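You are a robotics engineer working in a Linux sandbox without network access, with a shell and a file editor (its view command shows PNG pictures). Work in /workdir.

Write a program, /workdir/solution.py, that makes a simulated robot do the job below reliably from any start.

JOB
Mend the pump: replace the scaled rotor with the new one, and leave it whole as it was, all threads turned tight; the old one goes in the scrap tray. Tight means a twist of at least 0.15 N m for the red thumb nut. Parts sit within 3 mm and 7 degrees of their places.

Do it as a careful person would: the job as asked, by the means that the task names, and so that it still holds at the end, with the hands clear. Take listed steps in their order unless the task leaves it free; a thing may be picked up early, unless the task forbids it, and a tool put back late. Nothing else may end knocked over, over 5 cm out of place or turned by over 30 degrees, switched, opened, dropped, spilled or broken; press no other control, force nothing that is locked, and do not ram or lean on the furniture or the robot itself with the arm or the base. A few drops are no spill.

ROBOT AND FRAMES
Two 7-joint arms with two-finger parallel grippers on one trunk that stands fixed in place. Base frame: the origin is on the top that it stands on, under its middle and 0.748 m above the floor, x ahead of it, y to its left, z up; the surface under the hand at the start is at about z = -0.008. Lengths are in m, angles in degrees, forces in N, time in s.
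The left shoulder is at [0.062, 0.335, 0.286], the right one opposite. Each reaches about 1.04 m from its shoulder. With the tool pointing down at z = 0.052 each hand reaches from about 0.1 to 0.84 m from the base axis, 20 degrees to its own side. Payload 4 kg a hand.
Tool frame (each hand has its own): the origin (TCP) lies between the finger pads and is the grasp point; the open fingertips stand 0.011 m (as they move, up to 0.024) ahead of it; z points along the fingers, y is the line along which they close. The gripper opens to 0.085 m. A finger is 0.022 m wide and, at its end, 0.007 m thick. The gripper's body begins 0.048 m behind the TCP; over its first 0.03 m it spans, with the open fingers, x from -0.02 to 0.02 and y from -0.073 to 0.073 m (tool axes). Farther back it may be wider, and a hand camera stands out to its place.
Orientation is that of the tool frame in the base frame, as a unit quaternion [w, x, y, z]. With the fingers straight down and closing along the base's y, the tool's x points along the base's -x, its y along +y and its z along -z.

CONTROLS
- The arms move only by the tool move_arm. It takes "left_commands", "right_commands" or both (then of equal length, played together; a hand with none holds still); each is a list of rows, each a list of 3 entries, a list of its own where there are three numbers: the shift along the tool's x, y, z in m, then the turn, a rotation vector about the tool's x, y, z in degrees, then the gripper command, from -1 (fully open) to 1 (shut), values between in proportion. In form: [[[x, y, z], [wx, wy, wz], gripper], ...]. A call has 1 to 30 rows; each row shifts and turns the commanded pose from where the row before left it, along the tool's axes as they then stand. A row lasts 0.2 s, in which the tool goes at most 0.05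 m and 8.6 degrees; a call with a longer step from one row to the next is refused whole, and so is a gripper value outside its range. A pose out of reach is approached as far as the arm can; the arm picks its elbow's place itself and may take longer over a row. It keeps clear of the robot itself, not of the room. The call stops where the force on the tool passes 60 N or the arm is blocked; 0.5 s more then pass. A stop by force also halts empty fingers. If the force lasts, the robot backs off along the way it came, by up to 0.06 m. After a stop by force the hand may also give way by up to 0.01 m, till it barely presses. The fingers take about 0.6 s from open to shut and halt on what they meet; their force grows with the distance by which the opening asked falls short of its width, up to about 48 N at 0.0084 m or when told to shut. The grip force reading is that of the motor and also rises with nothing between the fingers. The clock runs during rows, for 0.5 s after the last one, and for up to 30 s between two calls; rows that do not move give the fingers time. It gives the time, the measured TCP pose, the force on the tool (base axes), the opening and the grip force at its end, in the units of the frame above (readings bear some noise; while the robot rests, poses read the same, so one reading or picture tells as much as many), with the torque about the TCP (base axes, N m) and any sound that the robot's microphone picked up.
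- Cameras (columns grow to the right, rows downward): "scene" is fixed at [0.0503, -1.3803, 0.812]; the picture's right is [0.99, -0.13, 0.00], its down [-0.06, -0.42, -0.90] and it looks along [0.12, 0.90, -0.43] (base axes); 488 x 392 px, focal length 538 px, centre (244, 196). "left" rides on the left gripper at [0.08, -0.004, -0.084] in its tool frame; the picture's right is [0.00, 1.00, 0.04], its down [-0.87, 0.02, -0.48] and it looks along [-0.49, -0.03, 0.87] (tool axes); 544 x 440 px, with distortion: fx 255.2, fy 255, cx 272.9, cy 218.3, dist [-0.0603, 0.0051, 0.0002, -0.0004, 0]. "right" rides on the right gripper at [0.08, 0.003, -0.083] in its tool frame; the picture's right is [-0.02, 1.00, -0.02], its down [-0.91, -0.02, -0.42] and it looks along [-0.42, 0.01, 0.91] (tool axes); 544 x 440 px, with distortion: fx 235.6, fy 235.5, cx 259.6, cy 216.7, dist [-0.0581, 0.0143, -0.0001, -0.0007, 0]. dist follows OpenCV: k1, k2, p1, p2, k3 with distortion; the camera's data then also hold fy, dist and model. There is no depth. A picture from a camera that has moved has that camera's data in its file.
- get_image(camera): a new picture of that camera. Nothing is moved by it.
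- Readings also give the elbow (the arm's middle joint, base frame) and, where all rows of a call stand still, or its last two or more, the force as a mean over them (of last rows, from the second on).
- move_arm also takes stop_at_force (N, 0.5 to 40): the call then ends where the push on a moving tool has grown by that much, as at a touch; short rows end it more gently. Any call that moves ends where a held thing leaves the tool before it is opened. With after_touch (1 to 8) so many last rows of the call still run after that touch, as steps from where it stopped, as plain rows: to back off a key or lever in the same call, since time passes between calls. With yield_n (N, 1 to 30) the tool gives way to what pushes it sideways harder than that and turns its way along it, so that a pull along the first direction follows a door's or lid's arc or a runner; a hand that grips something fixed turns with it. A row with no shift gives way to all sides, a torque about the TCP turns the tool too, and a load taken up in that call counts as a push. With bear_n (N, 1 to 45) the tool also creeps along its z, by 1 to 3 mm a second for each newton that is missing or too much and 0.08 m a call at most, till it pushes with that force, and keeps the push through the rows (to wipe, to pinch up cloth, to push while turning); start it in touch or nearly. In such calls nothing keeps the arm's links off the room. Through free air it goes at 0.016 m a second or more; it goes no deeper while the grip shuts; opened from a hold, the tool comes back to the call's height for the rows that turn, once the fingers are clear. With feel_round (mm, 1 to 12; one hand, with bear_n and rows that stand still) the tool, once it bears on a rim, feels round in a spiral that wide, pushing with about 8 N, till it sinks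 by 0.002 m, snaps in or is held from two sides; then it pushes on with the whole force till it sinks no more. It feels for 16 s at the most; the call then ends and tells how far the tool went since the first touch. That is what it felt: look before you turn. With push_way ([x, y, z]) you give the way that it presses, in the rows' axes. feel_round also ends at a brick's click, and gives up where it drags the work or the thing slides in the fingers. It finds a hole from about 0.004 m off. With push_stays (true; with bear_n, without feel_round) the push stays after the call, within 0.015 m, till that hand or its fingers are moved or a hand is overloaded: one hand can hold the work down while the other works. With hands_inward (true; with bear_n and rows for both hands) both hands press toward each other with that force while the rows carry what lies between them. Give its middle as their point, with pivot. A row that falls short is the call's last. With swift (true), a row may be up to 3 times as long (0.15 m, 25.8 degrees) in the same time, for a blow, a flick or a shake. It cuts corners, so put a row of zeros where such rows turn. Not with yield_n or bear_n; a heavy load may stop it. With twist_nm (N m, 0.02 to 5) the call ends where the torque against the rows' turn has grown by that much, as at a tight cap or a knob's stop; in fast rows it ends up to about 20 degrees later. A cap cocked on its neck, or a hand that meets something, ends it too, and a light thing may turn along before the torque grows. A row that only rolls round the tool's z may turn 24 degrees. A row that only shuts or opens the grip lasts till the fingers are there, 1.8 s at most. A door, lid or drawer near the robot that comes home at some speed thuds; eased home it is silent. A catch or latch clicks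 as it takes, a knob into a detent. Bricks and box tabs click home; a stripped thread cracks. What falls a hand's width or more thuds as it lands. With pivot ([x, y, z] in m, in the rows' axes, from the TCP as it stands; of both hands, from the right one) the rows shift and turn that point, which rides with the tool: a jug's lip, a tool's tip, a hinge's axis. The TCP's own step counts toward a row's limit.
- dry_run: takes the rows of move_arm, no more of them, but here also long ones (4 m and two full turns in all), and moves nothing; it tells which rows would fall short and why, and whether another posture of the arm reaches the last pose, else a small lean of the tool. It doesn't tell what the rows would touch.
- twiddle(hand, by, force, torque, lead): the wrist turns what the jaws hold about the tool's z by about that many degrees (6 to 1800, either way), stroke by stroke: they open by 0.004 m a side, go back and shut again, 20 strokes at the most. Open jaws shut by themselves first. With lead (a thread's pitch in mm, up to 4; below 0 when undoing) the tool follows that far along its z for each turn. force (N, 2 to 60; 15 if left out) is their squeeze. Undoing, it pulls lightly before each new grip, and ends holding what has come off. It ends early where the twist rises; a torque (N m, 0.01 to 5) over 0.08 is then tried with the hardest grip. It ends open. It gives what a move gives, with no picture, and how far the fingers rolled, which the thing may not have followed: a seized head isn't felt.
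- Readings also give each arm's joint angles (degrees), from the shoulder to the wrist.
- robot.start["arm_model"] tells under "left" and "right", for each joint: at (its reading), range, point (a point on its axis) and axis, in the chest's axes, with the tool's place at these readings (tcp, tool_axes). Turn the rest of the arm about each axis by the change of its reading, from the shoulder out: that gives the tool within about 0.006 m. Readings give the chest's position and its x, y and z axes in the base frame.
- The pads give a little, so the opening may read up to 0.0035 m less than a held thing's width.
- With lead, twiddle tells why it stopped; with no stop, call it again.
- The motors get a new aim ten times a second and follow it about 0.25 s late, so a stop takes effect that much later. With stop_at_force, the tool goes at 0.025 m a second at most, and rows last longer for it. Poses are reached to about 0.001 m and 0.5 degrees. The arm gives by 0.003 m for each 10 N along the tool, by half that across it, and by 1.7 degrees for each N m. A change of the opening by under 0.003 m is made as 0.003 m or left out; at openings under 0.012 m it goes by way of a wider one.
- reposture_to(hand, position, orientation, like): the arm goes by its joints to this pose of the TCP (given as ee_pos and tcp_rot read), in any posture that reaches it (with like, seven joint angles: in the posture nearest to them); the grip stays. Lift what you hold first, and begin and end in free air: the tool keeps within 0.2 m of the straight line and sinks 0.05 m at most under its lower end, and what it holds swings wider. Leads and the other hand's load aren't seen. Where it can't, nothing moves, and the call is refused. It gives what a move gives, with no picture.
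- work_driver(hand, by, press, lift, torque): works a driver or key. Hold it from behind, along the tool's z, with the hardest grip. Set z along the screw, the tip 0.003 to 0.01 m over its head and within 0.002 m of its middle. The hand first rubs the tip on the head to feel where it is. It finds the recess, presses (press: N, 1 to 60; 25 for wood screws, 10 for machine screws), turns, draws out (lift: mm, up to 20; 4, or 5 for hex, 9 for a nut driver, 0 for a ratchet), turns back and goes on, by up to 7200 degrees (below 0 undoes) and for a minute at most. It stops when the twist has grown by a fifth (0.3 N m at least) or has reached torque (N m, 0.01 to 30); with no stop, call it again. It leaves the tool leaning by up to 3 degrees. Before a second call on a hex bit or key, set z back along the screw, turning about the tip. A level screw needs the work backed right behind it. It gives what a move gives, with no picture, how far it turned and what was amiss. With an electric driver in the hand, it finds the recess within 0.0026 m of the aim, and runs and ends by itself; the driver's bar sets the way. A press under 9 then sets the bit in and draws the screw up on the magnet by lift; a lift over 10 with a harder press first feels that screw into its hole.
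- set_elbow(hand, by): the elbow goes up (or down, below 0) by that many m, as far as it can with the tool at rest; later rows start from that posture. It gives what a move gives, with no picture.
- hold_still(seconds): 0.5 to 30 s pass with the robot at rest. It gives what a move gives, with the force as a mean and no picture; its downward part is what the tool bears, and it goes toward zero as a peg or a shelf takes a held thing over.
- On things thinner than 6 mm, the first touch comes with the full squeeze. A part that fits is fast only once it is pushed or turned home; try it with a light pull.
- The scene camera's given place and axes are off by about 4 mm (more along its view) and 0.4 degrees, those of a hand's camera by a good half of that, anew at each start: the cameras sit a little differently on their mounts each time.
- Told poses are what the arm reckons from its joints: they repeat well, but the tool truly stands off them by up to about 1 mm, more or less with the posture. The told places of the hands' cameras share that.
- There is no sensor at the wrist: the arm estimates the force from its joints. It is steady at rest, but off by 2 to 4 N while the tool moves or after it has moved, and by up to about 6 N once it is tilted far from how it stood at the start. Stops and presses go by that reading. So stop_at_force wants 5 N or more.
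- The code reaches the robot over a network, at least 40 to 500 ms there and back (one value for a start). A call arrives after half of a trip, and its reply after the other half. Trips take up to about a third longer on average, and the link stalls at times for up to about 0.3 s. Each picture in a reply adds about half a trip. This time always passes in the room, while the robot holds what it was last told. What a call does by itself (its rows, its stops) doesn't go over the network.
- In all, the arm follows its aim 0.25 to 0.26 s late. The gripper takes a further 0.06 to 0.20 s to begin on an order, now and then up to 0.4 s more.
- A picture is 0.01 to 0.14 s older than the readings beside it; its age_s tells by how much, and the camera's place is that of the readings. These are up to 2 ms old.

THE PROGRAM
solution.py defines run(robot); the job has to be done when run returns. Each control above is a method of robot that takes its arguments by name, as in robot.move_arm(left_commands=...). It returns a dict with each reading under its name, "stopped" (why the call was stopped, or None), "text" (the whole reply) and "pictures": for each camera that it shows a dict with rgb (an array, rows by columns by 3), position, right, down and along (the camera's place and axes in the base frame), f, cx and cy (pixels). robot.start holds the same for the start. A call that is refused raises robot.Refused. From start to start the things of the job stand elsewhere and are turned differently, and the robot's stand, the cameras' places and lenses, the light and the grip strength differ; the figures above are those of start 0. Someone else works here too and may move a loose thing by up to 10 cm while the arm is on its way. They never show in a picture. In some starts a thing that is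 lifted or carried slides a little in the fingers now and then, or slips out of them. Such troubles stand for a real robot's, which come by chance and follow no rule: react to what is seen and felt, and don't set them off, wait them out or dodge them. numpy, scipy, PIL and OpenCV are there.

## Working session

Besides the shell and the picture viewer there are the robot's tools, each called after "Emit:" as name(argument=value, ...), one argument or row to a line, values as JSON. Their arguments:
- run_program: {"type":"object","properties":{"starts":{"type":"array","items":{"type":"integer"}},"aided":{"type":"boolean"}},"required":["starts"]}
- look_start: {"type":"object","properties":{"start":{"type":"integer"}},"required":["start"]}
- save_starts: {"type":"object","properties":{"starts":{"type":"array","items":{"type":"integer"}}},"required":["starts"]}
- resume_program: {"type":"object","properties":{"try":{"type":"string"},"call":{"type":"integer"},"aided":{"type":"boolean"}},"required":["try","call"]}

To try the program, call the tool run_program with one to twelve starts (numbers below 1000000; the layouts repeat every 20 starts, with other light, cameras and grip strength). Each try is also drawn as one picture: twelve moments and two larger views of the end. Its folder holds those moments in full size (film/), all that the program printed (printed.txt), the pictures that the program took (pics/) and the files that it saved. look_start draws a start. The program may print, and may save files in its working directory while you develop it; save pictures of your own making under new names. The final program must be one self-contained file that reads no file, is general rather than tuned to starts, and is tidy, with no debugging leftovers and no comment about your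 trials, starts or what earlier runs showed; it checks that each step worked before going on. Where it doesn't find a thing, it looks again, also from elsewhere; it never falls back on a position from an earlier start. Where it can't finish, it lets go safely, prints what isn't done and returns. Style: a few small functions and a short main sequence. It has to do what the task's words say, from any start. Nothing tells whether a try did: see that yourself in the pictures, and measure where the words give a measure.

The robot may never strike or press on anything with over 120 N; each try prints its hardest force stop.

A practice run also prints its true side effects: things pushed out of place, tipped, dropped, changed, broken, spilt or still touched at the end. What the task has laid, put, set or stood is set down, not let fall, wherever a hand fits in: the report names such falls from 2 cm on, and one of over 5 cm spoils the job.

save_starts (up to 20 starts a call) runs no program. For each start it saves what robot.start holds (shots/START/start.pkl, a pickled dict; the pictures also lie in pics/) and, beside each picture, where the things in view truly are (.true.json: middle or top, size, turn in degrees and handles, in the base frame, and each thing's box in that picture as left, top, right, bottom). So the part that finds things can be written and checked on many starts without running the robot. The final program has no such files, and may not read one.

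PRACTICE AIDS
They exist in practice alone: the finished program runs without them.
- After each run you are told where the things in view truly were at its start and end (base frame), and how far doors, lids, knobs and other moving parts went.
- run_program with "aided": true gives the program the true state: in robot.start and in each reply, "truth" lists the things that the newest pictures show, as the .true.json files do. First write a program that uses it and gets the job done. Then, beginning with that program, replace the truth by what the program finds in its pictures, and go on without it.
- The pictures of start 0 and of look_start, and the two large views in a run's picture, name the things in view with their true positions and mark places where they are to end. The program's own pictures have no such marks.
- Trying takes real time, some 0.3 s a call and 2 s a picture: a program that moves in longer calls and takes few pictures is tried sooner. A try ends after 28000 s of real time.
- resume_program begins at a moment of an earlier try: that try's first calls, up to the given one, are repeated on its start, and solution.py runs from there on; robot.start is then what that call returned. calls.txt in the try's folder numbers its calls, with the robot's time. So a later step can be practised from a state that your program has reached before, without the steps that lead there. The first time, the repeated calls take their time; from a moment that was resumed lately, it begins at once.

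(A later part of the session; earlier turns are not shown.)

Emit:
run_program(
  starts=[0,1,2,3,4,5,6,7,8,9],
  aided=true,
)

```text
start 0: the program ran to its end; ended at 142 s after 116 calls; force stops 0; side effects: none; picture: runs/011_start0/film.png
truly, at the start (base frame, m): new rotor middle [0.306, 0.306, 0.018], turned -29.0 degrees; pump strainer middle [0.224, 0.139, 0.064], turned -93.0 degrees; scrap tray top [0.301, -0.157, -0.004], turned -106.0 degrees; pump leaflet middle [0.56, 0.195, 0.117], turned -73.0 degrees; rotor stand middle [0.233, 0.368, 0.003], turned -37.0 degrees; scrap tray middle [0.301, -0.157, 0.004], turned -106.0 degrees
truly, at the end (base frame, m): new rotor middle [0.361, 0.16, 0.018], turned -29.0 degrees; pump cover middle [0.224, 0.139, 0.063], turned -93.0 degrees; filter ring middle [0.224, 0.139, 0.067], turned -93.0 degrees; pump strainer middle [0.224, 0.139, 0.065], turned -93.0 degrees; scrap tray top [0.301, -0.157, -0.004], turned -106.0 degrees; pump leaflet middle [0.56, 0.195, 0.117], turned -73.0 degrees; rotor stand middle [0.233, 0.368, 0.003], turned -37.0 degrees; scrap tray middle [0.301, -0.157, 0.004], turned -106.0 degrees
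8 m and 2.0 degrees)']
park [  60.    18.1   97.    63.1  -20.3  117.5 -175.4]
   held grip 32.1 pump strainer [ 1.  0. 18.] -93.0 0 0.0595 47.8
   !! 33.9 [0.2238 0.1382 0.1118] 0.0595 ['heard: pop']
   held carry 33.9 pump strainer [ 1.  0. 19.] -93.0 0 0.0595 47.8
   held carry 35.8 pump strainer [ 1.  0. 19.] -93.0 0 0.0595 48.0
   held carry 39.1 pump strainer [ 1. -0. 19.] -93.0 0 0.0595 47.3
   held carry 41.5 pump strainer [ 1.  0. 18.] -93.0 0 0.0595 48.2
   held set 45.0 pump strainer [ 1.  0. 19.] -93.0 0 0.0595 47.6
   held grip 56.0 filter ring [ 0. -0. 17.] -93.0 0 0.0432 18.4
   held carry 57.9 filter ring [ 0.  0. 17.] -93.0 0 0.0432 18.5
   held carry 59.8 filter ring [-0.  0. 17.] -93.0 0 0.0432 18.6
   held carry 62.6 filter ring [ 0. -0. 17.] -93.0 0 0.0432 19.1
   held carry 65.0 filter ring [-0.  0. 17.] -93.0 0 0.0432 19.1
   held set 68.4 filter ring [ 0.  1. 17.] -93.0 0 0.0432 18.3
   held grip 79.2 filter ring [ 1. -0. 17.] -93.0 0 0.0396 1.5
   held carry 81.2 filter ring [ 0.  0. 17.] -93.0 0 0.0396 1.5
   held carry 83.6 filter ring [ 0.  0. 18.] -93.0 0 0.0396 1.0
   held carry 86.5 filter ring [ 1.  1. 17.] -93.0 0 0.0396 1.0
   held carry 88.4 filter ring [ 1. -0. 17.] -93.0 0 0.0396 1.1
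   !! 90.5 [0.224  0.139  0.0906] 0.0415 ['stopped in row 7 (right hand): the held thing left the tool; the commanded pose is now the measured one']
   held set 90.5 filter ring [ 0.  0. 15.] -93.0 5 0.0415 5.6
   MOVED after filter ring filter ring [0.224, 0.139, 0.076] -> [0.224, 0.139, 0.067] -93.0 -93.0 0
   held grip 101.7 pump strainer [ 1.  0. 19.] -93.0 0 0.0595 48.1
   held carry 103.5 pump strainer [-0.  0. 18.] -93.0 0 0.0595 48.1
   held carry 105.9 pump strainer [ 0.  0. 18.] -93.0 0 0.0595 47.5
   held carry 109.2 pump strainer [ 0. -0. 17.] -93.0 0 0.0595 47.7
   held carry 111.1 pump strainer [-0.  0. 18.] -93.0 0 0.0595 47.6
   held set 115.0 pump strainer [-0.  0. 18.] -93.0 0 0.0595 47.8
end {'name': 'pump strainer', 'centre': [0.224, 0.139, 0.065], 'size': [0.115, 0.06, 0.041], 'yaw': -93.0, 'tilt': 0, 'foot_top_z': [0.045, 0.086]} [0.043, 0.084]
   held grip 126.4 new rotor [ 0.  0. 42.] -29.0 0 0.0113 47.9
   held carry 128.3 new rotor [-0.  0. 42.] -29.0 0 0.0113 47.6
   held carry 130.3 new rotor [ 0.  0. 42.] -29.0 0 0.0113 47.3
   held carry 133.4 new rotor [-0.  1. 42.] -29.0 0 0.0113 48.3
   held carry 135.5 new rotor [ 0.  0. 41.] -29.0 0 0.0113 47.8
   held set 138.7 new rotor [-0.  1. 42.] -29.0 0 0.0113 48.0

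start 1: the program crashed; ended at 49 s after 36 calls; force stops 0; side effects: none; picture: runs/011_start1/film.png
truly, at the start (base frame, m): new rotor middle [0.418, -0.077, 0.021], turned -25.0 degrees; pump cover middle [0.5, 0.039, 0.064], turned 5.0 degrees; pump strainer middle [0.5, 0.039, 0.065], turned 5.0 degrees; scrap tray top [0.756, -0.063, 0.0], turned 43.0 degrees; pump leaflet middle [0.539, 0.401, 0.126], turned -8.0 degrees; rotor stand middle [0.265, 0.002, 0.007], turned -141.0 degrees; scrap tray middle [0.756, -0.063, 0.008], turned 43.0 degrees
truly, at the end (base frame, m): new rotor middle [0.418, -0.077, 0.021], turned -25.0 degrees; pump cover middle [0.5, 0.039, 0.064], turned 5.0 degrees; filter ring middle [0.5, 0.039, 0.068], turned 5.0 degrees; red thumb nut middle [0.464, 0.035, 0.066], turned 146.0 degrees; pump strainer middle [0.34, 0.08, 0.016], turned 5.0 degrees; scrap tray top [0.756, -0.063, 0.0], turned 43.0 degrees; rotor stand middle [0.265, 0.002, 0.007], turned -141.0 degrees; pump leaflet middle [0.539, 0.401, 0.126], turned -8.0 degrees
   !! 3.6 [0.3719 0.2461 0.5397] 0.0852 ['left hand out of reach, approached as far as the arm can: row 6 (row 6: joint 6 at its end (1 is at the shoulder); short by 0.022 m and 3.0 degrees)']
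park [ -7.4   7.5 -28.7  55.8   4.3 117.5 133.8]
   held grip 32.8 pump strainer [-0. -0. 18.] 5.0 0 0.0568 50.9
   !! 34.6 [0.5006 0.0389 0.1119] 0.0568 ['heard: pop']
   held carry 34.6 pump strainer [-1. -0. 18.] 5.0 0 0.0568 50.7
   held carry 36.3 pump strainer [-1. -0. 18.] 5.0 0 0.0568 50.5
   held carry 39.5 pump strainer [-0. -0. 18.] 5.0 0 0.0568 51.0
   held carry 41.9 pump strainer [-1.  0. 18.] 5.0 0 0.0568 50.7
   held set 45.3 pump strainer [-1.  0. 17.] 5.0 0 0.0568 50.6
Traceback (most recent call last):
  File "solution.py", line 107, in run
    try: job(robot)
         ~~~^^^^^^^
  File "solution.py", line 155, in job
    if not carry(*args) and not carry(*args): break
           ~~~~~^^^^^^^
  File "solution.py", line 139, in carry
    src = np.array([*T[name]['centre'][:2], T[name]['foot_top_z'][0]])
                     ~^^^^^^
KeyError: 'filter ring'

start 2: the program ran to its end; ended at 124 s after 96 calls; force stops 0; side effects: none; picture: runs/011_start2/film.png
truly, at the start (base frame, m): new rotor middle [0.277, 0.37, 0.019], turned 5.0 degrees; pump strainer middle [0.329, 0.065, 0.063], turned -93.0 degrees; scrap tray top [0.326, -0.281, -0.002], turned -96.0 degrees; pump leaflet middle [0.571, -0.055, 0.119], turned -104.0 degrees; scrap tray middle [0.326, -0.281, 0.006], turned -96.0 degrees; rotor stand middle [0.286, 0.289, 0.005], turned -160.0 degrees; black stand middle [0.481, -0.412, 0.005], turned -152.0 degrees
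truly, at the end (base frame, m): new rotor middle [0.277, 0.37, 0.019], turned 5.0 degrees; pump strainer middle [0.329, 0.065, 0.064], turned -93.0 degrees; scrap tray top [0.326, -0.281, -0.002], turned -96.0 degrees; rotor stand middle [0.286, 0.289, 0.005], turned -160.0 degrees; pump leaflet middle [0.571, -0.055, 0.119], turned -104.0 degrees; scrap tray middle [0.326, -0.281, 0.006], turned -96.0 degrees
   !! 4.4 [0.3806 0.263  0.5396] 0.0852 ['left hand out of reach, approached as far as the arm can: row 4 (row 4: joint 6 at its end (1 is at the shoulder); short by 0.02 m and 3.0 degrees)']
park [-12.9   8.5 -32.3  55.    5.1 117.7 139.9]
   held grip 33.1 pump strainer [-0.  1. 17.] -93.0 0 0.0564 41.9
   !! 35.0 [0.3287 0.065  0.1099] 0.0564 ['heard: pop']
   held carry 35.0 pump strainer [-1.  0. 18.] -93.0 0 0.0564 42.0
   held carry 36.9 pump strainer [-1.  0. 18.] -93.0 0 0.0564 42.1
   held carry 40.2 pump strainer [-1.  0. 18.] -93.0 0 0.0564 42.1
   held carry 42.8 pump strainer [-1.  0. 18.] -93.0 0 0.0564 41.5
   held set 46.1 pump strainer [-1.  0. 17.] -93.0 0 0.0564 41.4
   held grip 57.7 filter ring [ 0.  0. 17.] -93.0 0 0.0408 15.9
   held carry 59.6 filter ring [-0. -0. 18.] -93.0 0 0.0408 15.5
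   held carry 61.6 filter ring [ 0. -0. 17.] -93.0 0 0.0408 15.7
   held carry 64.5 filter ring [-1.  1. 17.] -93.0 0 0.0408 15.9
   held carry 67.0 filter ring [ 0.  0. 18.] -93.0 0 0.0408 15.4
   held set 70.3 filter ring [ 0.  0. 17.] -93.0 0 0.0408 15.4
   held grip 82.4 filter ring [ 0.  0. 18.] -93.0 0 0.0372 2.6
   held carry 84.3 filter ring [ 1.  1. 17.] -93.0 0 0.0372 1.8
   held carry 86.9 filter ring [ 1. -0. 18.] -93.0 0 0.0372 2.0
   held carry 89.8 filter ring [ 1. -0. 18.] -93.0 0 0.0372 1.8
   held carry 91.7 filter ring [ 1.  1. 18.] -93.0 0 0.0372 1.1
   held set 95.0 filter ring [ 0.  0. 17.] -93.0 5 0.0408 15.5
   MOVED after filter ring filter ring [0.329, 0.065, 0.068] -> [0.328, 0.065, 0.065] -93.0 -94.0 0
   held grip 106.6 pump strainer [-0. -0. 17.] -93.0 0 0.0564 41.6
   held carry 108.5 pump strainer [-0. -0. 17.] -93.0 0 0.0564 41.9
   held carry 111.0 pump strainer [-0.  0. 17.] -93.0 0 0.0564 41.4
   held carry 114.3 pump strainer [-1.  0. 17.] -93.0 0 0.0564 41.8
   held carry 116.3 pump strainer [-0.  0. 17.] -93.0 0 0.0564 42.2
   held set 120.4 pump strainer [-0.  0. 17.] -93.0 0 0.0564 41.8
end {'name': 'pump strainer', 'centre': [0.329, 0.065, 0.064], 'size': [0.109, 0.056, 0.039], 'yaw': -93.0, 'tilt': 0, 'foot_top_z': [0.045, 0.083]} [0.043, 0.082]

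start 3: the program ran to its end; ended at 167 s after 116 calls; force stops 0; side effects: none; picture: runs/011_start3/film.png
truly, at the start (base frame, m): new rotor middle [0.243, 0.091, 0.019], turned -77.0 degrees; pump cover middle [0.552, -0.001, 0.063], turned 7.0 degrees; filter ring middle [0.552, -0.001, 0.067], turned 7.0 degrees; pump strainer middle [0.552, -0.001, 0.064], turned 7.0 degrees; scrap tray top [0.711, -0.015, -0.003], turned 24.0 degrees; pump leaflet middle [0.625, 0.261, 0.13], turned 17.0 degrees; rotor stand middle [0.347, -0.082, 0.004], turned -39.0 degrees
truly, at the end (base frame, m): new rotor middle [0.619, -0.119, 0.019], turned -77.0 degrees; pump cover middle [0.552, -0.002, 0.063], turned 7.0 degrees; filter ring middle [0.552, -0.001, 0.067], turned 3.0 degrees; pump strainer middle [0.552, -0.001, 0.065], turned 7.0 degrees; scrap tray top [0.711, -0.015, -0.003], turned 24.0 degrees; scrap tray middle [0.711, -0.015, 0.005], turned 24.0 degrees; rotor stand middle [0.347, -0.082, 0.004], turned -39.0 degrees; pump leaflet middle [0.625, 0.261, 0.13], turned 17.0 degrees
t its end (1 is at the shoulder); short by 0.023 m and 3.0 degrees)']
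park [-19.5   7.6 -39.4  56.4   5.6 117.4 137.9]
   held grip 36.4 pump strainer [-1.  1. 20.] 7.0 0 0.0589 48.0
   !! 38.7 [ 0.5519 -0.0019  0.1131] 0.0589 ['heard: pop']
   held carry 38.7 pump strainer [ 0.  0. 20.] 7.0 0 0.0589 48.8
   held carry 40.9 pump strainer [-0.  0. 20.] 7.0 0 0.0589 48.4
   held carry 44.6 pump strainer [ 0.  0. 20.] 7.0 0 0.0589 48.8
   held carry 47.4 pump strainer [ 0.  0. 19.] 7.0 0 0.0589 48.6
   held set 51.1 pump strainer [-0.  0. 20.] 7.0 0 0.0589 48.5
   held grip 64.1 filter ring [ 1.  1. 17.] 7.0 0 0.0422 23.1
   held carry 66.4 filter ring [ 1.  0. 17.] 7.0 0 0.0422 23.0
   held carry 68.6 filter ring [ 1. -0. 17.] 7.0 0 0.0422 23.7
   held carry 71.8 filter ring [ 0.  0. 18.] 7.0 0 0.0422 24.2
   held carry 74.7 filter ring [-0.  0. 17.] 7.0 0 0.0422 23.5
   held set 78.2 filter ring [ 0.  0. 18.] 7.0 0 0.0422 23.7
   held grip 90.5 filter ring [-0. -0. 17.] 7.0 0 0.0368 2.9
   held carry 92.8 filter ring [-0.  0. 18.] 7.0 0 0.0368 2.5
   held carry 95.5 filter ring [-1.  0. 17.] 7.0 0 0.0368 2.4
   held carry 98.7 filter ring [-0.  0. 17.] 7.0 0 0.0368 2.8
   held carry 100.9 filter ring [-0. -0. 18.] 7.0 0 0.0368 2.3
   !! 103.7 [ 0.5533 -0.0007  0.0972] 0.0416 ['stopped in row 7 (right hand): the held thing left the tool; the commanded pose is now the measured one']
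   held set 103.7 filter ring [ 1.  0. 14.] 7.0 7 0.0416 20.7
   MOVED after filter ring filter ring [0.554, -0.001, 0.083] -> [0.552, -0.001, 0.067] 7.0 3.0 0
   held grip 116.4 pump strainer [ 0.  1. 18.] 7.0 0 0.0589 48.9
   held carry 118.6 pump strainer [-0. -0. 18.] 7.0 0 0.0589 49.1
   held carry 121.5 pump strainer [ 0.  0. 18.] 7.0 0 0.0589 48.5
   held carry 125.1 pump strainer [ 0.  1. 18.] 7.0 0 0.0589 48.7
   held carry 127.3 pump strainer [ 1.  1. 18.] 7.0 0 0.0589 48.8
   held set 132.0 pump strainer [-0.  0. 19.] 7.0 0 0.0589 49.7
end {'name': 'pump strainer', 'centre': [0.552, -0.001, 0.065], 'size': [0.113, 0.059, 0.041], 'yaw': 7.0, 'tilt': 0, 'foot_top_z': [0.045, 0.085]} [0.044, 0.084]
   held grip 145.5 new rotor [ 1. -1. 41.] -77.0 2 0.0112 48.8
   held carry 147.8 new rotor [ 1.  0. 41.] -77.0 2 0.0112 48.8
   held carry 150.1 new rotor [ 1. -0. 42.] -77.0 2 0.0112 49.0
   held carry 156.3 new rotor [ 1.  0. 41.] -77.0 2 0.0112 48.6
   held carry 158.8 new rotor [ 1. -0. 41.] -77.0 1 0.0112 48.5
   held set 162.6 new rotor [ 1.  0. 41.] -77.0 1 0.0112 48.7

start 4: the program ran to its end; ended at 135 s after 96 calls; force stops 0; side effects: none; picture: runs/011_start4/film.png
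truly, at the start (base frame, m): new rotor middle [0.149, 0.258, 0.018], turned 117.0 degrees; pump strainer middle [0.305, 0.108, 0.06], turned -86.0 degrees; scrap tray top [0.294, -0.214, -0.002], turned -129.0 degrees; pump leaflet middle [0.634, -0.027, 0.12], turned -70.0 degrees; scrap tray middle [0.294, -0.214, 0.006], turned -129.0 degrees; rotor stand middle [0.197, 0.311, 0.004], turned -139.0 degrees
truly, at the end (base frame, m): new rotor middle [0.149, 0.258, 0.018], turned 117.0 degrees; pump strainer middle [0.307, 0.109, 0.074], turned -85.0 degrees; scrap tray top [0.294, -0.214, -0.002], turned -129.0 degrees; rotor stand middle [0.197, 0.311, 0.004], turned -139.0 degrees; scrap tray middle [0.294, -0.214, 0.006], turned -129.0 degrees; pump leaflet middle [0.634, -0.027, 0.12], turned -70.0 degrees
   !! 3.0 [0.3981 0.3314 0.5216] 0.0852 ['left hand out of reach, approached as far as the arm can: row 3 (row 3: joint 6, 7 at its end (1 is at the shoulder); short by 0.011 m and 3.0 degrees)']
park [  57.4   16.2   88.2   60.8  -18.4  117.4 -175.5]
   held grip 34.3 pump strainer [ 1.  1. 17.] -86.0 0 0.0544 44.2
   !! 36.5 [0.3054 0.1078 0.1067] 0.0544 ['heard: pop']
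   held carry 36.5 pump strainer [ 0.  1. 17.] -86.0 0 0.0544 44.0
   held carry 38.7 pump strainer [ 1. -0. 16.] -86.0 0 0.0544 43.9
   held carry 42.4 pump strainer [ 1.  1. 16.] -86.0 0 0.0544 44.6
   held carry 45.3 pump strainer [ 1.  1. 16.] -86.0 0 0.0544 43.7
   held set 48.8 pump strainer [ 1.  0. 16.] -86.0 0 0.0544 43.6
   held grip 61.8 filter ring [ 1. -0. 17.] -86.0 0 0.0392 17.4
   held carry 64.0 filter ring [ 0. -0. 17.] -86.0 0 0.0392 17.2
   held carry 66.2 filter ring [ 0.  0. 17.] -86.0 0 0.0392 17.5
   MOVED over filter ring filter ring [0.305, 0.108, 0.127] -> [0.34, -0.02, 0.003] -86.0 -86.0 0
   held carry 97.3 filter ring [-0.  0. 17.] -86.0 0 0.036 1.7
   held carry 99.6 filter ring [-1. -0. 18.] -86.0 0 0.036 1.5
   held set 102.1 filter ring [-0.  1. 16.] -86.0 2 0.036 2.6
   MOVED after filter ring filter ring [0.307, 0.108, 0.078] -> [0.31, 0.108, 0.072] -86.0 -86.0 31
   held grip 114.8 pump strainer [-0.  1. 17.] -86.0 0 0.0544 44.8
   held carry 117.0 pump strainer [ 0.  0. 17.] -86.0 0 0.0544 45.2
   held carry 119.8 pump strainer [-0.  1. 17.] -86.0 0 0.0544 45.0
   held carry 123.5 pump strainer [-0.  1. 16.] -86.0 0 0.0544 45.1
   held carry 125.9 pump strainer [-0. -0. 17.] -86.0 0 0.0544 44.6
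   held set 129.9 pump strainer [-1.  1. 14.] -86.0 1 0.0544 45.3
   MOVED after pump strainer pump strainer [0.307, 0.109, 0.071] -> [0.307, 0.109, 0.074] -86.0 -85.0 3
end {'name': 'pump strainer', 'centre': [0.307, 0.109, 0.074], 'size': [0.105, 0.054, 0.037], 'yaw': -85.0, 'tilt': 3, 'foot_top_z': [0.054, 0.095]} [0.041, 0.079]

start 5: the program ran to its end; ended at 105 s after 96 calls; force stops 0; side effects: none; picture: runs/011_start5/film.png
truly, at the start (base frame, m): new rotor middle [0.174, 0.18, 0.026], turned 92.0 degrees; pump strainer middle [0.25, 0.065, 0.074], turned -90.0 degrees; scrap tray top [0.118, -0.16, 0.002], turned -97.0 degrees; pump leaflet middle [0.483, -0.007, 0.14], turned -87.0 degrees; scrap tray middle [0.118, -0.16, 0.011], turned -97.0 degrees; black stand middle [0.428, -0.372, 0.01], turned -162.0 degrees
truly, at the end (base frame, m): new rotor middle [0.174, 0.18, 0.026], turned 92.0 degrees; pump strainer middle [0.25, 0.065, 0.074], turned -90.0 degrees; scrap tray top [0.118, -0.16, 0.002], turned -97.0 degrees; pump leaflet middle [0.483, -0.007, 0.14], turned -87.0 degrees; rotor stand middle [0.16, 0.287, 0.01], turned 146.0 degrees; scrap tray middle [0.118, -0.16, 0.011], turned -97.0 degrees
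   !! 4.2 [0.3865 0.2623 0.5385] 0.0853 ['left hand out of reach, approached as far as the arm can: row 4 (row 4: joint 6 at its end (1 is at the shoulder); short by 0.029 m and 5.0 degrees)']
park [ -9.2   8.8 -27.6  54.5   4.6 117.4 142. ]
   held grip 29.2 pump strainer [ 0.  0. 21.] -90.0 0 0.0623 49.0
   !! 30.7 [0.2497 0.0644 0.1249] 0.0623 ['heard: pop']
   held carry 30.7 pump strainer [ 1.  0. 21.] -90.0 0 0.0623 49.0
   held carry 32.3 pump strainer [ 1.  0. 21.] -90.0 0 0.0623 49.1
   held carry 35.2 pump strainer [ 1. -0. 20.] -90.0 0 0.0623 49.2
   held carry 37.4 pump strainer [ 1.  0. 20.] -90.0 0 0.0623 48.4
   held set 40.3 pump strainer [ 1.  0. 21.] -90.0 0 0.0623 48.7
   held grip 50.5 filter ring [ 1. -0. 17.] -90.0 0 0.0453 18.7
   held carry 52.1 filter ring [ 1.  0. 16.] -90.0 0 0.0453 18.8
   held carry 53.6 filter ring [ 1.  0. 16.] -90.0 0 0.0453 18.7
   held carry 56.3 filter ring [ 1. -0. 16.] -90.0 0 0.0453 18.9
   held carry 58.7 filter ring [ 2.  0. 17.] -90.0 0 0.0453 18.8
   held set 61.7 filter ring [ 1. -0. 17.] -90.0 0 0.0453 19.3
   held grip 71.0 filter ring [ 0. -0. 17.] -90.0 0 0.0415 0.8
   held carry 72.6 filter ring [ 0.  1. 17.] -90.0 0 0.0415 1.7
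   held carry 74.7 filter ring [ 1.  1. 17.] -90.0 0 0.0415 1.1
   held carry 77.4 filter ring [ 0. -0. 16.] -90.0 0 0.0415 1.3
   held carry 79.0 filter ring [ 0.  0. 17.] -90.0 0 0.0415 1.2
   !! 80.7 [0.2499 0.0651 0.1027] 0.0415 ['stopped in row 6 (right hand): the held thing left the tool; the commanded pose is now the measured one']
   held set 80.7 filter ring [-0.  0. 16.] -91.0 4 0.0415 1.4
   MOVED after filter ring filter ring [0.25, 0.065, 0.087] -> [0.249, 0.065, 0.077] -91.0 -93.0 0
   held grip 90.2 pump strainer [-0.  0. 20.] -90.0 0 0.0623 48.8
   held carry 91.8 pump strainer [ 0.  0. 20.] -90.0 0 0.0623 48.6
   held carry 93.7 pump strainer [ 1.  0. 20.] -90.0 0 0.0623 48.6
   held carry 96.7 pump strainer [ 0.  0. 21.] -90.0 0 0.0623 48.6
   held carry 98.2 pump strainer [ 0.  0. 20.] -90.0 0 0.0623 48.9
   !! 101.7 [0.2496 0.0651 0.0948] 0.0623 ['heard: snap']
   held set 101.7 pump strainer [-0.  0. 21.] -90.0 0 0.0623 49.0
end {'name': 'pump strainer', 'centre': [0.25, 0.065, 0.074], 'size': [0.121, 0.062, 0.043], 'yaw': -90.0, 'tilt': 0, 'foot_top_z': [0.053, 0.096]} [0.053, 0.096]

start 6: the program ran to its end; ended at 124 s after 116 calls; force stops 0; side effects: none; picture: runs/011_start6/film.png
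truly, at the start (base frame, m): new rotor middle [0.186, 0.145, 0.018], turned -2.0 degrees; pump strainer middle [0.268, 0.146, 0.062], turned -92.0 degrees; scrap tray top [0.192, -0.118, -0.003], turned -86.0 degrees; pump leaflet middle [0.498, 0.196, 0.121], turned -80.0 degrees; scrap tray middle [0.192, -0.118, 0.005], turned -86.0 degrees; rotor stand middle [0.256, 0.371, 0.003], turned 160.0 degrees; black stand middle [0.411, -0.275, 0.003], turned 118.0 degrees
truly, at the end (base frame, m): new rotor middle [0.15, 0.08, 0.018], turned -2.0 degrees; pump cover middle [0.268, 0.146, 0.06], turned -92.0 degrees; filter ring middle [0.268, 0.146, 0.064], turned -92.0 degrees; pump strainer middle [0.268, 0.146, 0.063], turned -92.0 degrees; scrap tray top [0.192, -0.118, -0.003], turned -86.0 degrees; scrap tray middle [0.192, -0.118, 0.005], turned -86.0 degrees; rotor stand middle [0.256, 0.371, 0.003], turned 160.0 degrees; pump leaflet middle [0.498, 0.196, 0.121], turned -80.0 degrees
0.5 [0.2683 0.1462 0.0821] 0.0412 ['head pan, tilt: [-8.0, 65.3]']
   held set 80.5 filter ring [-0. -0. 18.] -92.0 0 0.0412 16.9
   !! 83.3 [0.2674 0.1458 0.1329] 0.0632 ['head pan, tilt: [-8.0, 65.3]']
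   !! 85.2 [ 0.3305 -0.0089  0.133 ] 0.0792 ['head pan, tilt: [-8.0, 65.3]']
   !! 86.7 [ 0.3306 -0.0094  0.0697] 0.0792 ['head pan, tilt: [-8.0, 65.3]']
   !! 89.1 [ 0.3303 -0.0096  0.0299] 0.0792 ['head pan, tilt: [-8.0, 65.3]']
   held grip 90.2 pump strainer [ 1. -0. 18.] -92.0 0 0.0567 43.6
   !! 91.8 [ 0.3301 -0.0094  0.0598] 0.0567 ['head pan, tilt: [-8.0, 65.3]']
   held carry 91.8 pump strainer [ 0. -0. 18.] -92.0 0 0.0567 43.9
   !! 93.9 [ 0.3305 -0.0088  0.143 ] 0.0567 ['head pan, tilt: [-8.0, 65.3]']
   held carry 93.9 pump strainer [-0. -0. 18.] -92.0 0 0.0567 44.0
   !! 96.9 [0.2672 0.1464 0.1426] 0.0567 ['head pan, tilt: [-8.0, 65.3]']
   held carry 96.9 pump strainer [ 1. -0. 18.] -92.0 0 0.0567 44.2
   !! 98.4 [0.2672 0.1459 0.1034] 0.0567 ['head pan, tilt: [-8.0, 65.3]']
   held carry 98.4 pump strainer [ 0. -0. 17.] -92.0 0 0.0567 44.1
   !! 102.0 [0.2679 0.146  0.0808] 0.0567 ['head pan, tilt: [-8.0, 65.3]']
   held set 102.0 pump strainer [-0.  0. 18.] -92.0 0 0.0567 44.1
   !! 104.7 [0.2674 0.1462 0.1325] 0.0796 ['head pan, tilt: [-8.0, 65.3]']
end {'name': 'pump strainer', 'centre': [0.268, 0.146, 0.063], 'size': [0.11, 0.057, 0.039], 'yaw': -92.0, 'tilt': 0, 'foot_top_z': [0.043, 0.082]} [0.042, 0.081]
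   !! 106.2 [0.1857 0.1452 0.1333] 0.0328 ['head pan, tilt: [-8.0, 65.3]']
   !! 107.5 [0.1855 0.145  0.0984] 0.0328 ['head pan, tilt: [-8.0, 65.3]']
   !! 109.9 [0.1859 0.1444 0.0585] 0.0328 ['head pan, tilt: [-8.0, 65.3]']
   held grip 111.1 new rotor [-1.  0. 41.] -2.0 0 0.0107 43.3
   !! 112.6 [0.1853 0.1455 0.0894] 0.0107 ['head pan, tilt: [-8.0, 65.3]']
   held carry 112.6 new rotor [-0. -0. 41.] -2.0 0 0.0107 44.1
   !! 114.3 [0.1853 0.1457 0.1428] 0.0107 ['head pan, tilt: [-8.0, 65.3]']
   held carry 114.3 new rotor [-1. -0. 41.] -2.0 0 0.0107 43.9
   !! 116.3 [0.1495 0.0801 0.1429] 0.0107 ['head pan, tilt: [-8.0, 65.3]']
   held carry 116.3 new rotor [-0.  1. 41.] -2.0 0 0.0107 43.5
   !! 118.0 [0.149  0.0799 0.084 ] 0.0107 ['head pan, tilt: [-8.0, 65.3]']
   held carry 118.0 new rotor [ 0.  0. 41.] -2.0 0 0.0107 44.0
   !! 121.0 [0.1497 0.08   0.0586] 0.0107 ['head pan, tilt: [-8.0, 65.3]']
   held set 121.0 new rotor [ 0.  0. 41.] -2.0 0 0.0107 44.2
   !! 123.5 [0.1496 0.0802 0.1329] 0.0332 ['head pan, tilt: [-8.0, 65.3]']

start 7: the program ran to its end; ended at 104 s after 96 calls; force stops 0; side effects: none; picture: runs/011_start7/film.png
truly, at the start (base frame, m): new rotor middle [0.2, 0.254, 0.025], turned -171.0 degrees; pump strainer middle [0.304, 0.086, 0.073], turned -95.0 degrees; scrap tray top [0.21, -0.265, 0.002], turned -119.0 degrees; pump leaflet middle [0.554, 0.085, 0.13], turned -80.0 degrees; rotor stand middle [0.31, 0.259, 0.009], turned -172.0 degrees; scrap tray middle [0.21, -0.265, 0.01], turned -119.0 degrees
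truly, at the end (base frame, m): new rotor middle [0.2, 0.254, 0.025], turned -171.0 degrees; pump strainer middle [0.304, 0.086, 0.073], turned -95.0 degrees; scrap tray top [0.21, -0.265, 0.002], turned -119.0 degrees; rotor stand middle [0.31, 0.259, 0.009], turned -172.0 degrees; pump leaflet middle [0.554, 0.085, 0.13], turned -80.0 degrees; scrap tray middle [0.21, -0.265, 0.01], turned -119.0 degrees
238] 0.0448 ['head pan, tilt: [-13.6, 65.2]']
   held set 60.3 filter ring [ 1. -0. 17.] -95.0 0 0.0448 14.9
   !! 63.2 [0.2004 0.1809 0.1383] 0.0672 ['head pan, tilt: [-13.6, 65.2]']
   !! 64.5 [0.1995 0.1811 0.1378] 0.0672 ['head pan, tilt: [-13.6, 65.2]']
   !! 66.1 [0.199  0.1809 0.0636] 0.0672 ['head pan, tilt: [-13.6, 65.2]']
   !! 68.5 [0.1992 0.1813 0.0235] 0.0672 ['head pan, tilt: [-13.6, 65.2]']
   held grip 69.6 filter ring [-0. -0. 18.] -95.0 0 0.0416 1.1
   !! 71.2 [0.199  0.1809 0.0544] 0.0416 ['head pan, tilt: [-13.6, 65.2]']
   held carry 71.2 filter ring [ 0. -0. 17.] -95.0 0 0.0416 1.2
   !! 73.3 [0.1992 0.1813 0.148 ] 0.0416 ['head pan, tilt: [-13.6, 65.2]']
   held carry 73.3 filter ring [-0. -0. 17.] -95.0 0 0.0416 1.2
   !! 76.1 [0.3044 0.0858 0.1485] 0.0416 ['head pan, tilt: [-13.6, 65.2]']
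   held carry 76.1 filter ring [ 0. -0. 18.] -95.0 0 0.0416 1.4
   !! 77.6 [0.3044 0.086  0.1183] 0.0416 ['head pan, tilt: [-13.6, 65.2]']
   held carry 77.6 filter ring [-0. -0. 17.] -95.0 0 0.0416 1.4
   !! 80.7 [0.3041 0.0858 0.0925] 0.0448 ['head pan, tilt: [-13.6, 65.2]']
   held set 80.7 filter ring [-1.  0. 17.] -95.0 0 0.0448 14.3
   !! 83.2 [0.3042 0.0864 0.138 ] 0.0672 ['head pan, tilt: [-13.6, 65.2]']
   !! 85.2 [ 0.2589 -0.0803  0.1377] 0.0852 ['head pan, tilt: [-13.6, 65.2]']
   !! 86.7 [ 0.2594 -0.0794  0.0792] 0.0852 ['head pan, tilt: [-13.6, 65.2]']
   !! 89.0 [ 0.2597 -0.0796  0.0389] 0.0852 ['head pan, tilt: [-13.6, 65.2]']
   held grip 90.2 pump strainer [-0.  0. 20.] -95.0 0 0.062 46.0
   !! 91.8 [ 0.2599 -0.08    0.0687] 0.062 ['head pan, tilt: [-13.6, 65.2]']
   held carry 91.8 pump strainer [ 0.  0. 20.] -95.0 0 0.062 45.6
   !! 93.7 [ 0.2594 -0.0802  0.148 ] 0.062 ['head pan, tilt: [-13.6, 65.2]']
   held carry 93.7 pump strainer [ 0. -0. 22.] -95.0 0 0.062 45.6
   !! 96.7 [0.3037 0.0859 0.1481] 0.062 ['head pan, tilt: [-13.6, 65.2]']
   held carry 96.7 pump strainer [ 0.  0. 22.] -95.0 0 0.062 45.5
   !! 98.2 [0.3039 0.0859 0.1169] 0.062 ['head pan, tilt: [-13.6, 65.2]']
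   held carry 98.2 pump strainer [ 0.  0. 22.] -95.0 0 0.062 46.3
   !! 101.7 [0.3041 0.0866 0.0949] 0.062 ['head pan, tilt: [-13.6, 65.2]', 'heard: snap']
   held set 101.7 pump strainer [-1. -0. 22.] -95.0 0 0.062 45.7
   !! 104.2 [0.3043 0.0859 0.1389] 0.0848 ['head pan, tilt: [-13.6, 65.2]']
end {'name': 'pump strainer', 'centre': [0.304, 0.086, 0.073], 'size': [0.12, 0.062, 0.043], 'yaw': -95.0, 'tilt': 0, 'foot_top_z': [0.051, 0.094]} [0.051, 0.094]

start 8: the program ran to its end; ended at 147 s after 116 calls; force stops 0; side effects: none; picture: runs/011_start8/film.png
truly, at the start (base frame, m): new rotor middle [0.18, 0.152, 0.015], turned -9.0 degrees; pump strainer middle [0.276, 0.112, 0.058], turned -85.0 degrees; scrap tray top [0.207, -0.235, -0.006], turned -116.0 degrees; pump leaflet middle [0.671, 0.104, 0.118], turned -80.0 degrees; rotor stand middle [0.198, 0.329, 0.0], turned 164.0 degrees; black stand middle [0.529, -0.239, 0.0], turned 145.0 degrees; scrap tray middle [0.207, -0.235, 0.002], turned -116.0 degrees
truly, at the end (base frame, m): new rotor middle [0.251, -0.02, 0.015], turned -9.0 degrees; pump strainer middle [0.277, 0.113, 0.06], turned -85.0 degrees; scrap tray top [0.207, -0.235, -0.006], turned -116.0 degrees; scrap tray middle [0.207, -0.235, 0.002], turned -116.0 degrees; black stand middle [0.529, -0.239, 0.0], turned 145.0 degrees; rotor stand middle [0.198, 0.329, 0.0], turned 164.0 degrees; pump leaflet middle [0.671, 0.104, 0.118], turned -80.0 degrees
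   !! 4.9 [0.3604 0.2719 0.5429] 0.0852 ['left hand out of reach, approached as far as the arm can: row 5 (row 5: joint 6 at its end (1 is at the shoulder); short by 0.011 m and 1.0 degrees)']
park [  3.7   3.8  -8.1  58.5   0.8 117.4 141.6]
   held grip 33.1 pump strainer [ 0. -0. 18.] -85.0 0 0.0564 51.2
   !! 35.0 [0.2758 0.1122 0.1061] 0.0564 ['heard: pop']
   held carry 35.0 pump strainer [-0.  0. 21.] -85.0 0 0.0564 51.1
   held carry 36.9 pump strainer [ 0.  0. 21.] -85.0 0 0.0564 51.3
   held carry 40.3 pump strainer [ 0.  0. 20.] -85.0 0 0.0564 51.1
   held carry 42.8 pump strainer [ 0.  0. 21.] -85.0 0 0.0564 50.6
   held set 46.1 pump strainer [ 0.  0. 21.] -85.0 0 0.0564 50.8
   held grip 57.9 filter ring [ 0. -0. 17.] -85.0 0 0.0408 14.6
   held carry 59.8 filter ring [ 1. -0. 17.] -85.0 0 0.0408 15.1
   held carry 61.7 filter ring [ 0.  0. 16.] -85.0 0 0.0408 15.4
   held carry 64.7 filter ring [ 0.  1. 17.] -85.0 0 0.0408 14.8
   held carry 67.2 filter ring [ 1. -0. 17.] -85.0 0 0.0408 15.2
   held set 70.5 filter ring [ 0. -0. 17.] -85.0 0 0.0408 15.3
   held grip 82.2 filter ring [ 0.  1. 17.] -85.0 0 0.0368 2.1
   held carry 84.1 filter ring [ 0. -0. 17.] -85.0 0 0.0368 2.3
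   held carry 86.6 filter ring [ 0.  0. 17.] -85.0 0 0.0368 1.8
   held carry 89.5 filter ring [-0. -0. 17.] -85.0 0 0.0368 2.4
   held carry 91.3 filter ring [ 0.  0. 17.] -85.0 0 0.0368 2.3
   held set 94.9 filter ring [ 1.  0. 17.] -85.0 0 0.0408 18.3
   held grip 106.3 pump strainer [-1. -0. 17.] -85.0 0 0.0564 52.0
   held carry 108.2 pump strainer [-0.  0. 18.] -85.0 0 0.0564 51.6
   held carry 110.8 pump strainer [-1. -0. 18.] -85.0 0 0.0564 51.9
   held carry 114.1 pump strainer [-1.  1. 17.] -85.0 0 0.0564 51.2
   held carry 116.0 pump strainer [-0.  1. 18.] -85.0 0 0.0564 51.9
   held set 120.0 pump strainer [-0.  0. 17.] -85.0 0 0.0564 52.5
end {'name': 'pump strainer', 'centre': [0.277, 0.113, 0.06], 'size': [0.109, 0.056, 0.039], 'yaw': -85.0, 'tilt': 0, 'foot_top_z': [0.04, 0.079]} [0.039, 0.078]
   held grip 130.9 new rotor [ 1. -0. 41.] -9.0 1 0.0108 52.0
   held carry 132.8 new rotor [ 1. -0. 41.] -9.0 1 0.0108 51.9
   held carry 134.9 new rotor [ 1.  1. 41.] -9.0 1 0.0108 51.8
   held carry 138.4 new rotor [-0.  0. 40.] -9.0 1 0.0108 52.1
   held carry 140.5 new rotor [ 1. -0. 41.] -9.0 1 0.0108 51.7
   held set 143.9 new rotor [ 0.  1. 41.] -9.0 0 0.0108 52.0

start 9: the program crashed; ended at 43 s after 36 calls; force stops 0; side effects: none; picture: runs/011_start9/film.png
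truly, at the start (base frame, m): new rotor middle [0.329, 0.073, 0.022], turned 34.0 degrees; pump strainer middle [0.243, 0.189, 0.069], turned -85.0 degrees; scrap tray top [0.302, -0.119, -0.001], turned -114.0 degrees; pump leaflet middle [0.593, 0.079, 0.12], turned -64.0 degrees; scrap tray middle [0.302, -0.119, 0.007], turned -114.0 degrees; black stand middle [0.524, -0.144, 0.007], turned 177.0 degrees; rotor stand middle [0.16, 0.43, 0.007], turned -159.0 degrees
truly, at the end (base frame, m): new rotor middle [0.329, 0.073, 0.022], turned 34.0 degrees; pump cover middle [0.243, 0.189, 0.068], turned -85.0 degrees; filter ring middle [0.243, 0.189, 0.072], turned -85.0 degrees; red thumb nut middle [0.247, 0.15, 0.07], turned -85.0 degrees; pump strainer middle [0.24, 0.02, 0.017], turned -85.0 degrees; scrap tray top [0.302, -0.119, -0.001], turned -114.0 degrees; scrap tray middle [0.302, -0.119, 0.007], turned -114.0 degrees; black stand middle [0.524, -0.144, 0.007], turned 177.0 degrees; pump leaflet middle [0.593, 0.079, 0.12], turned -64.0 degrees; rotor stand middle [0.16, 0.43, 0.007], turned -159.0 degrees
   !! 2.7 [0.3669 0.3554 0.5304] 0.0851 ['left hand out of reach, approached as far as the arm can: row 4 (row 4: joint 6, 7 at its end (1 is at the shoulder); short by 0.01 m and 3.0 degrees)']
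park [  67.3   12.2   97.7   63.4  -13.8  117.4 -175.2]
   held grip 28.2 pump strainer [ 1. -1. 19.] -85.0 0 0.0612 49.5
   !! 29.9 [0.2435 0.1884 0.1176] 0.0612 ['heard: pop']
   held carry 29.9 pump strainer [ 1. -1. 19.] -85.0 0 0.0612 49.5
   held carry 31.5 pump strainer [ 1. -1. 19.] -85.0 0 0.0612 49.3
   held carry 34.5 pump strainer [ 1. -1. 18.] -85.0 0 0.0612 50.4
   held carry 36.7 pump strainer [ 1.  0. 18.] -85.0 0 0.0612 49.3
   held set 39.7 pump strainer [ 0.  0. 18.] -85.0 0 0.0612 49.7
Traceback (most recent call last):
  File "solution.py", line 107, in run
    try: job(robot)
         ~~~^^^^^^^
  File "solution.py", line 155, in job
    if not carry(*args) and not carry(*args): break
           ~~~~~^^^^^^^
  File "solution.py", line 139, in carry
    src = np.array([*T[name]['centre'][:2], T[name]['foot_top_z'][0]])
                     ~^^^^^^
KeyError: 'filter ring'
```

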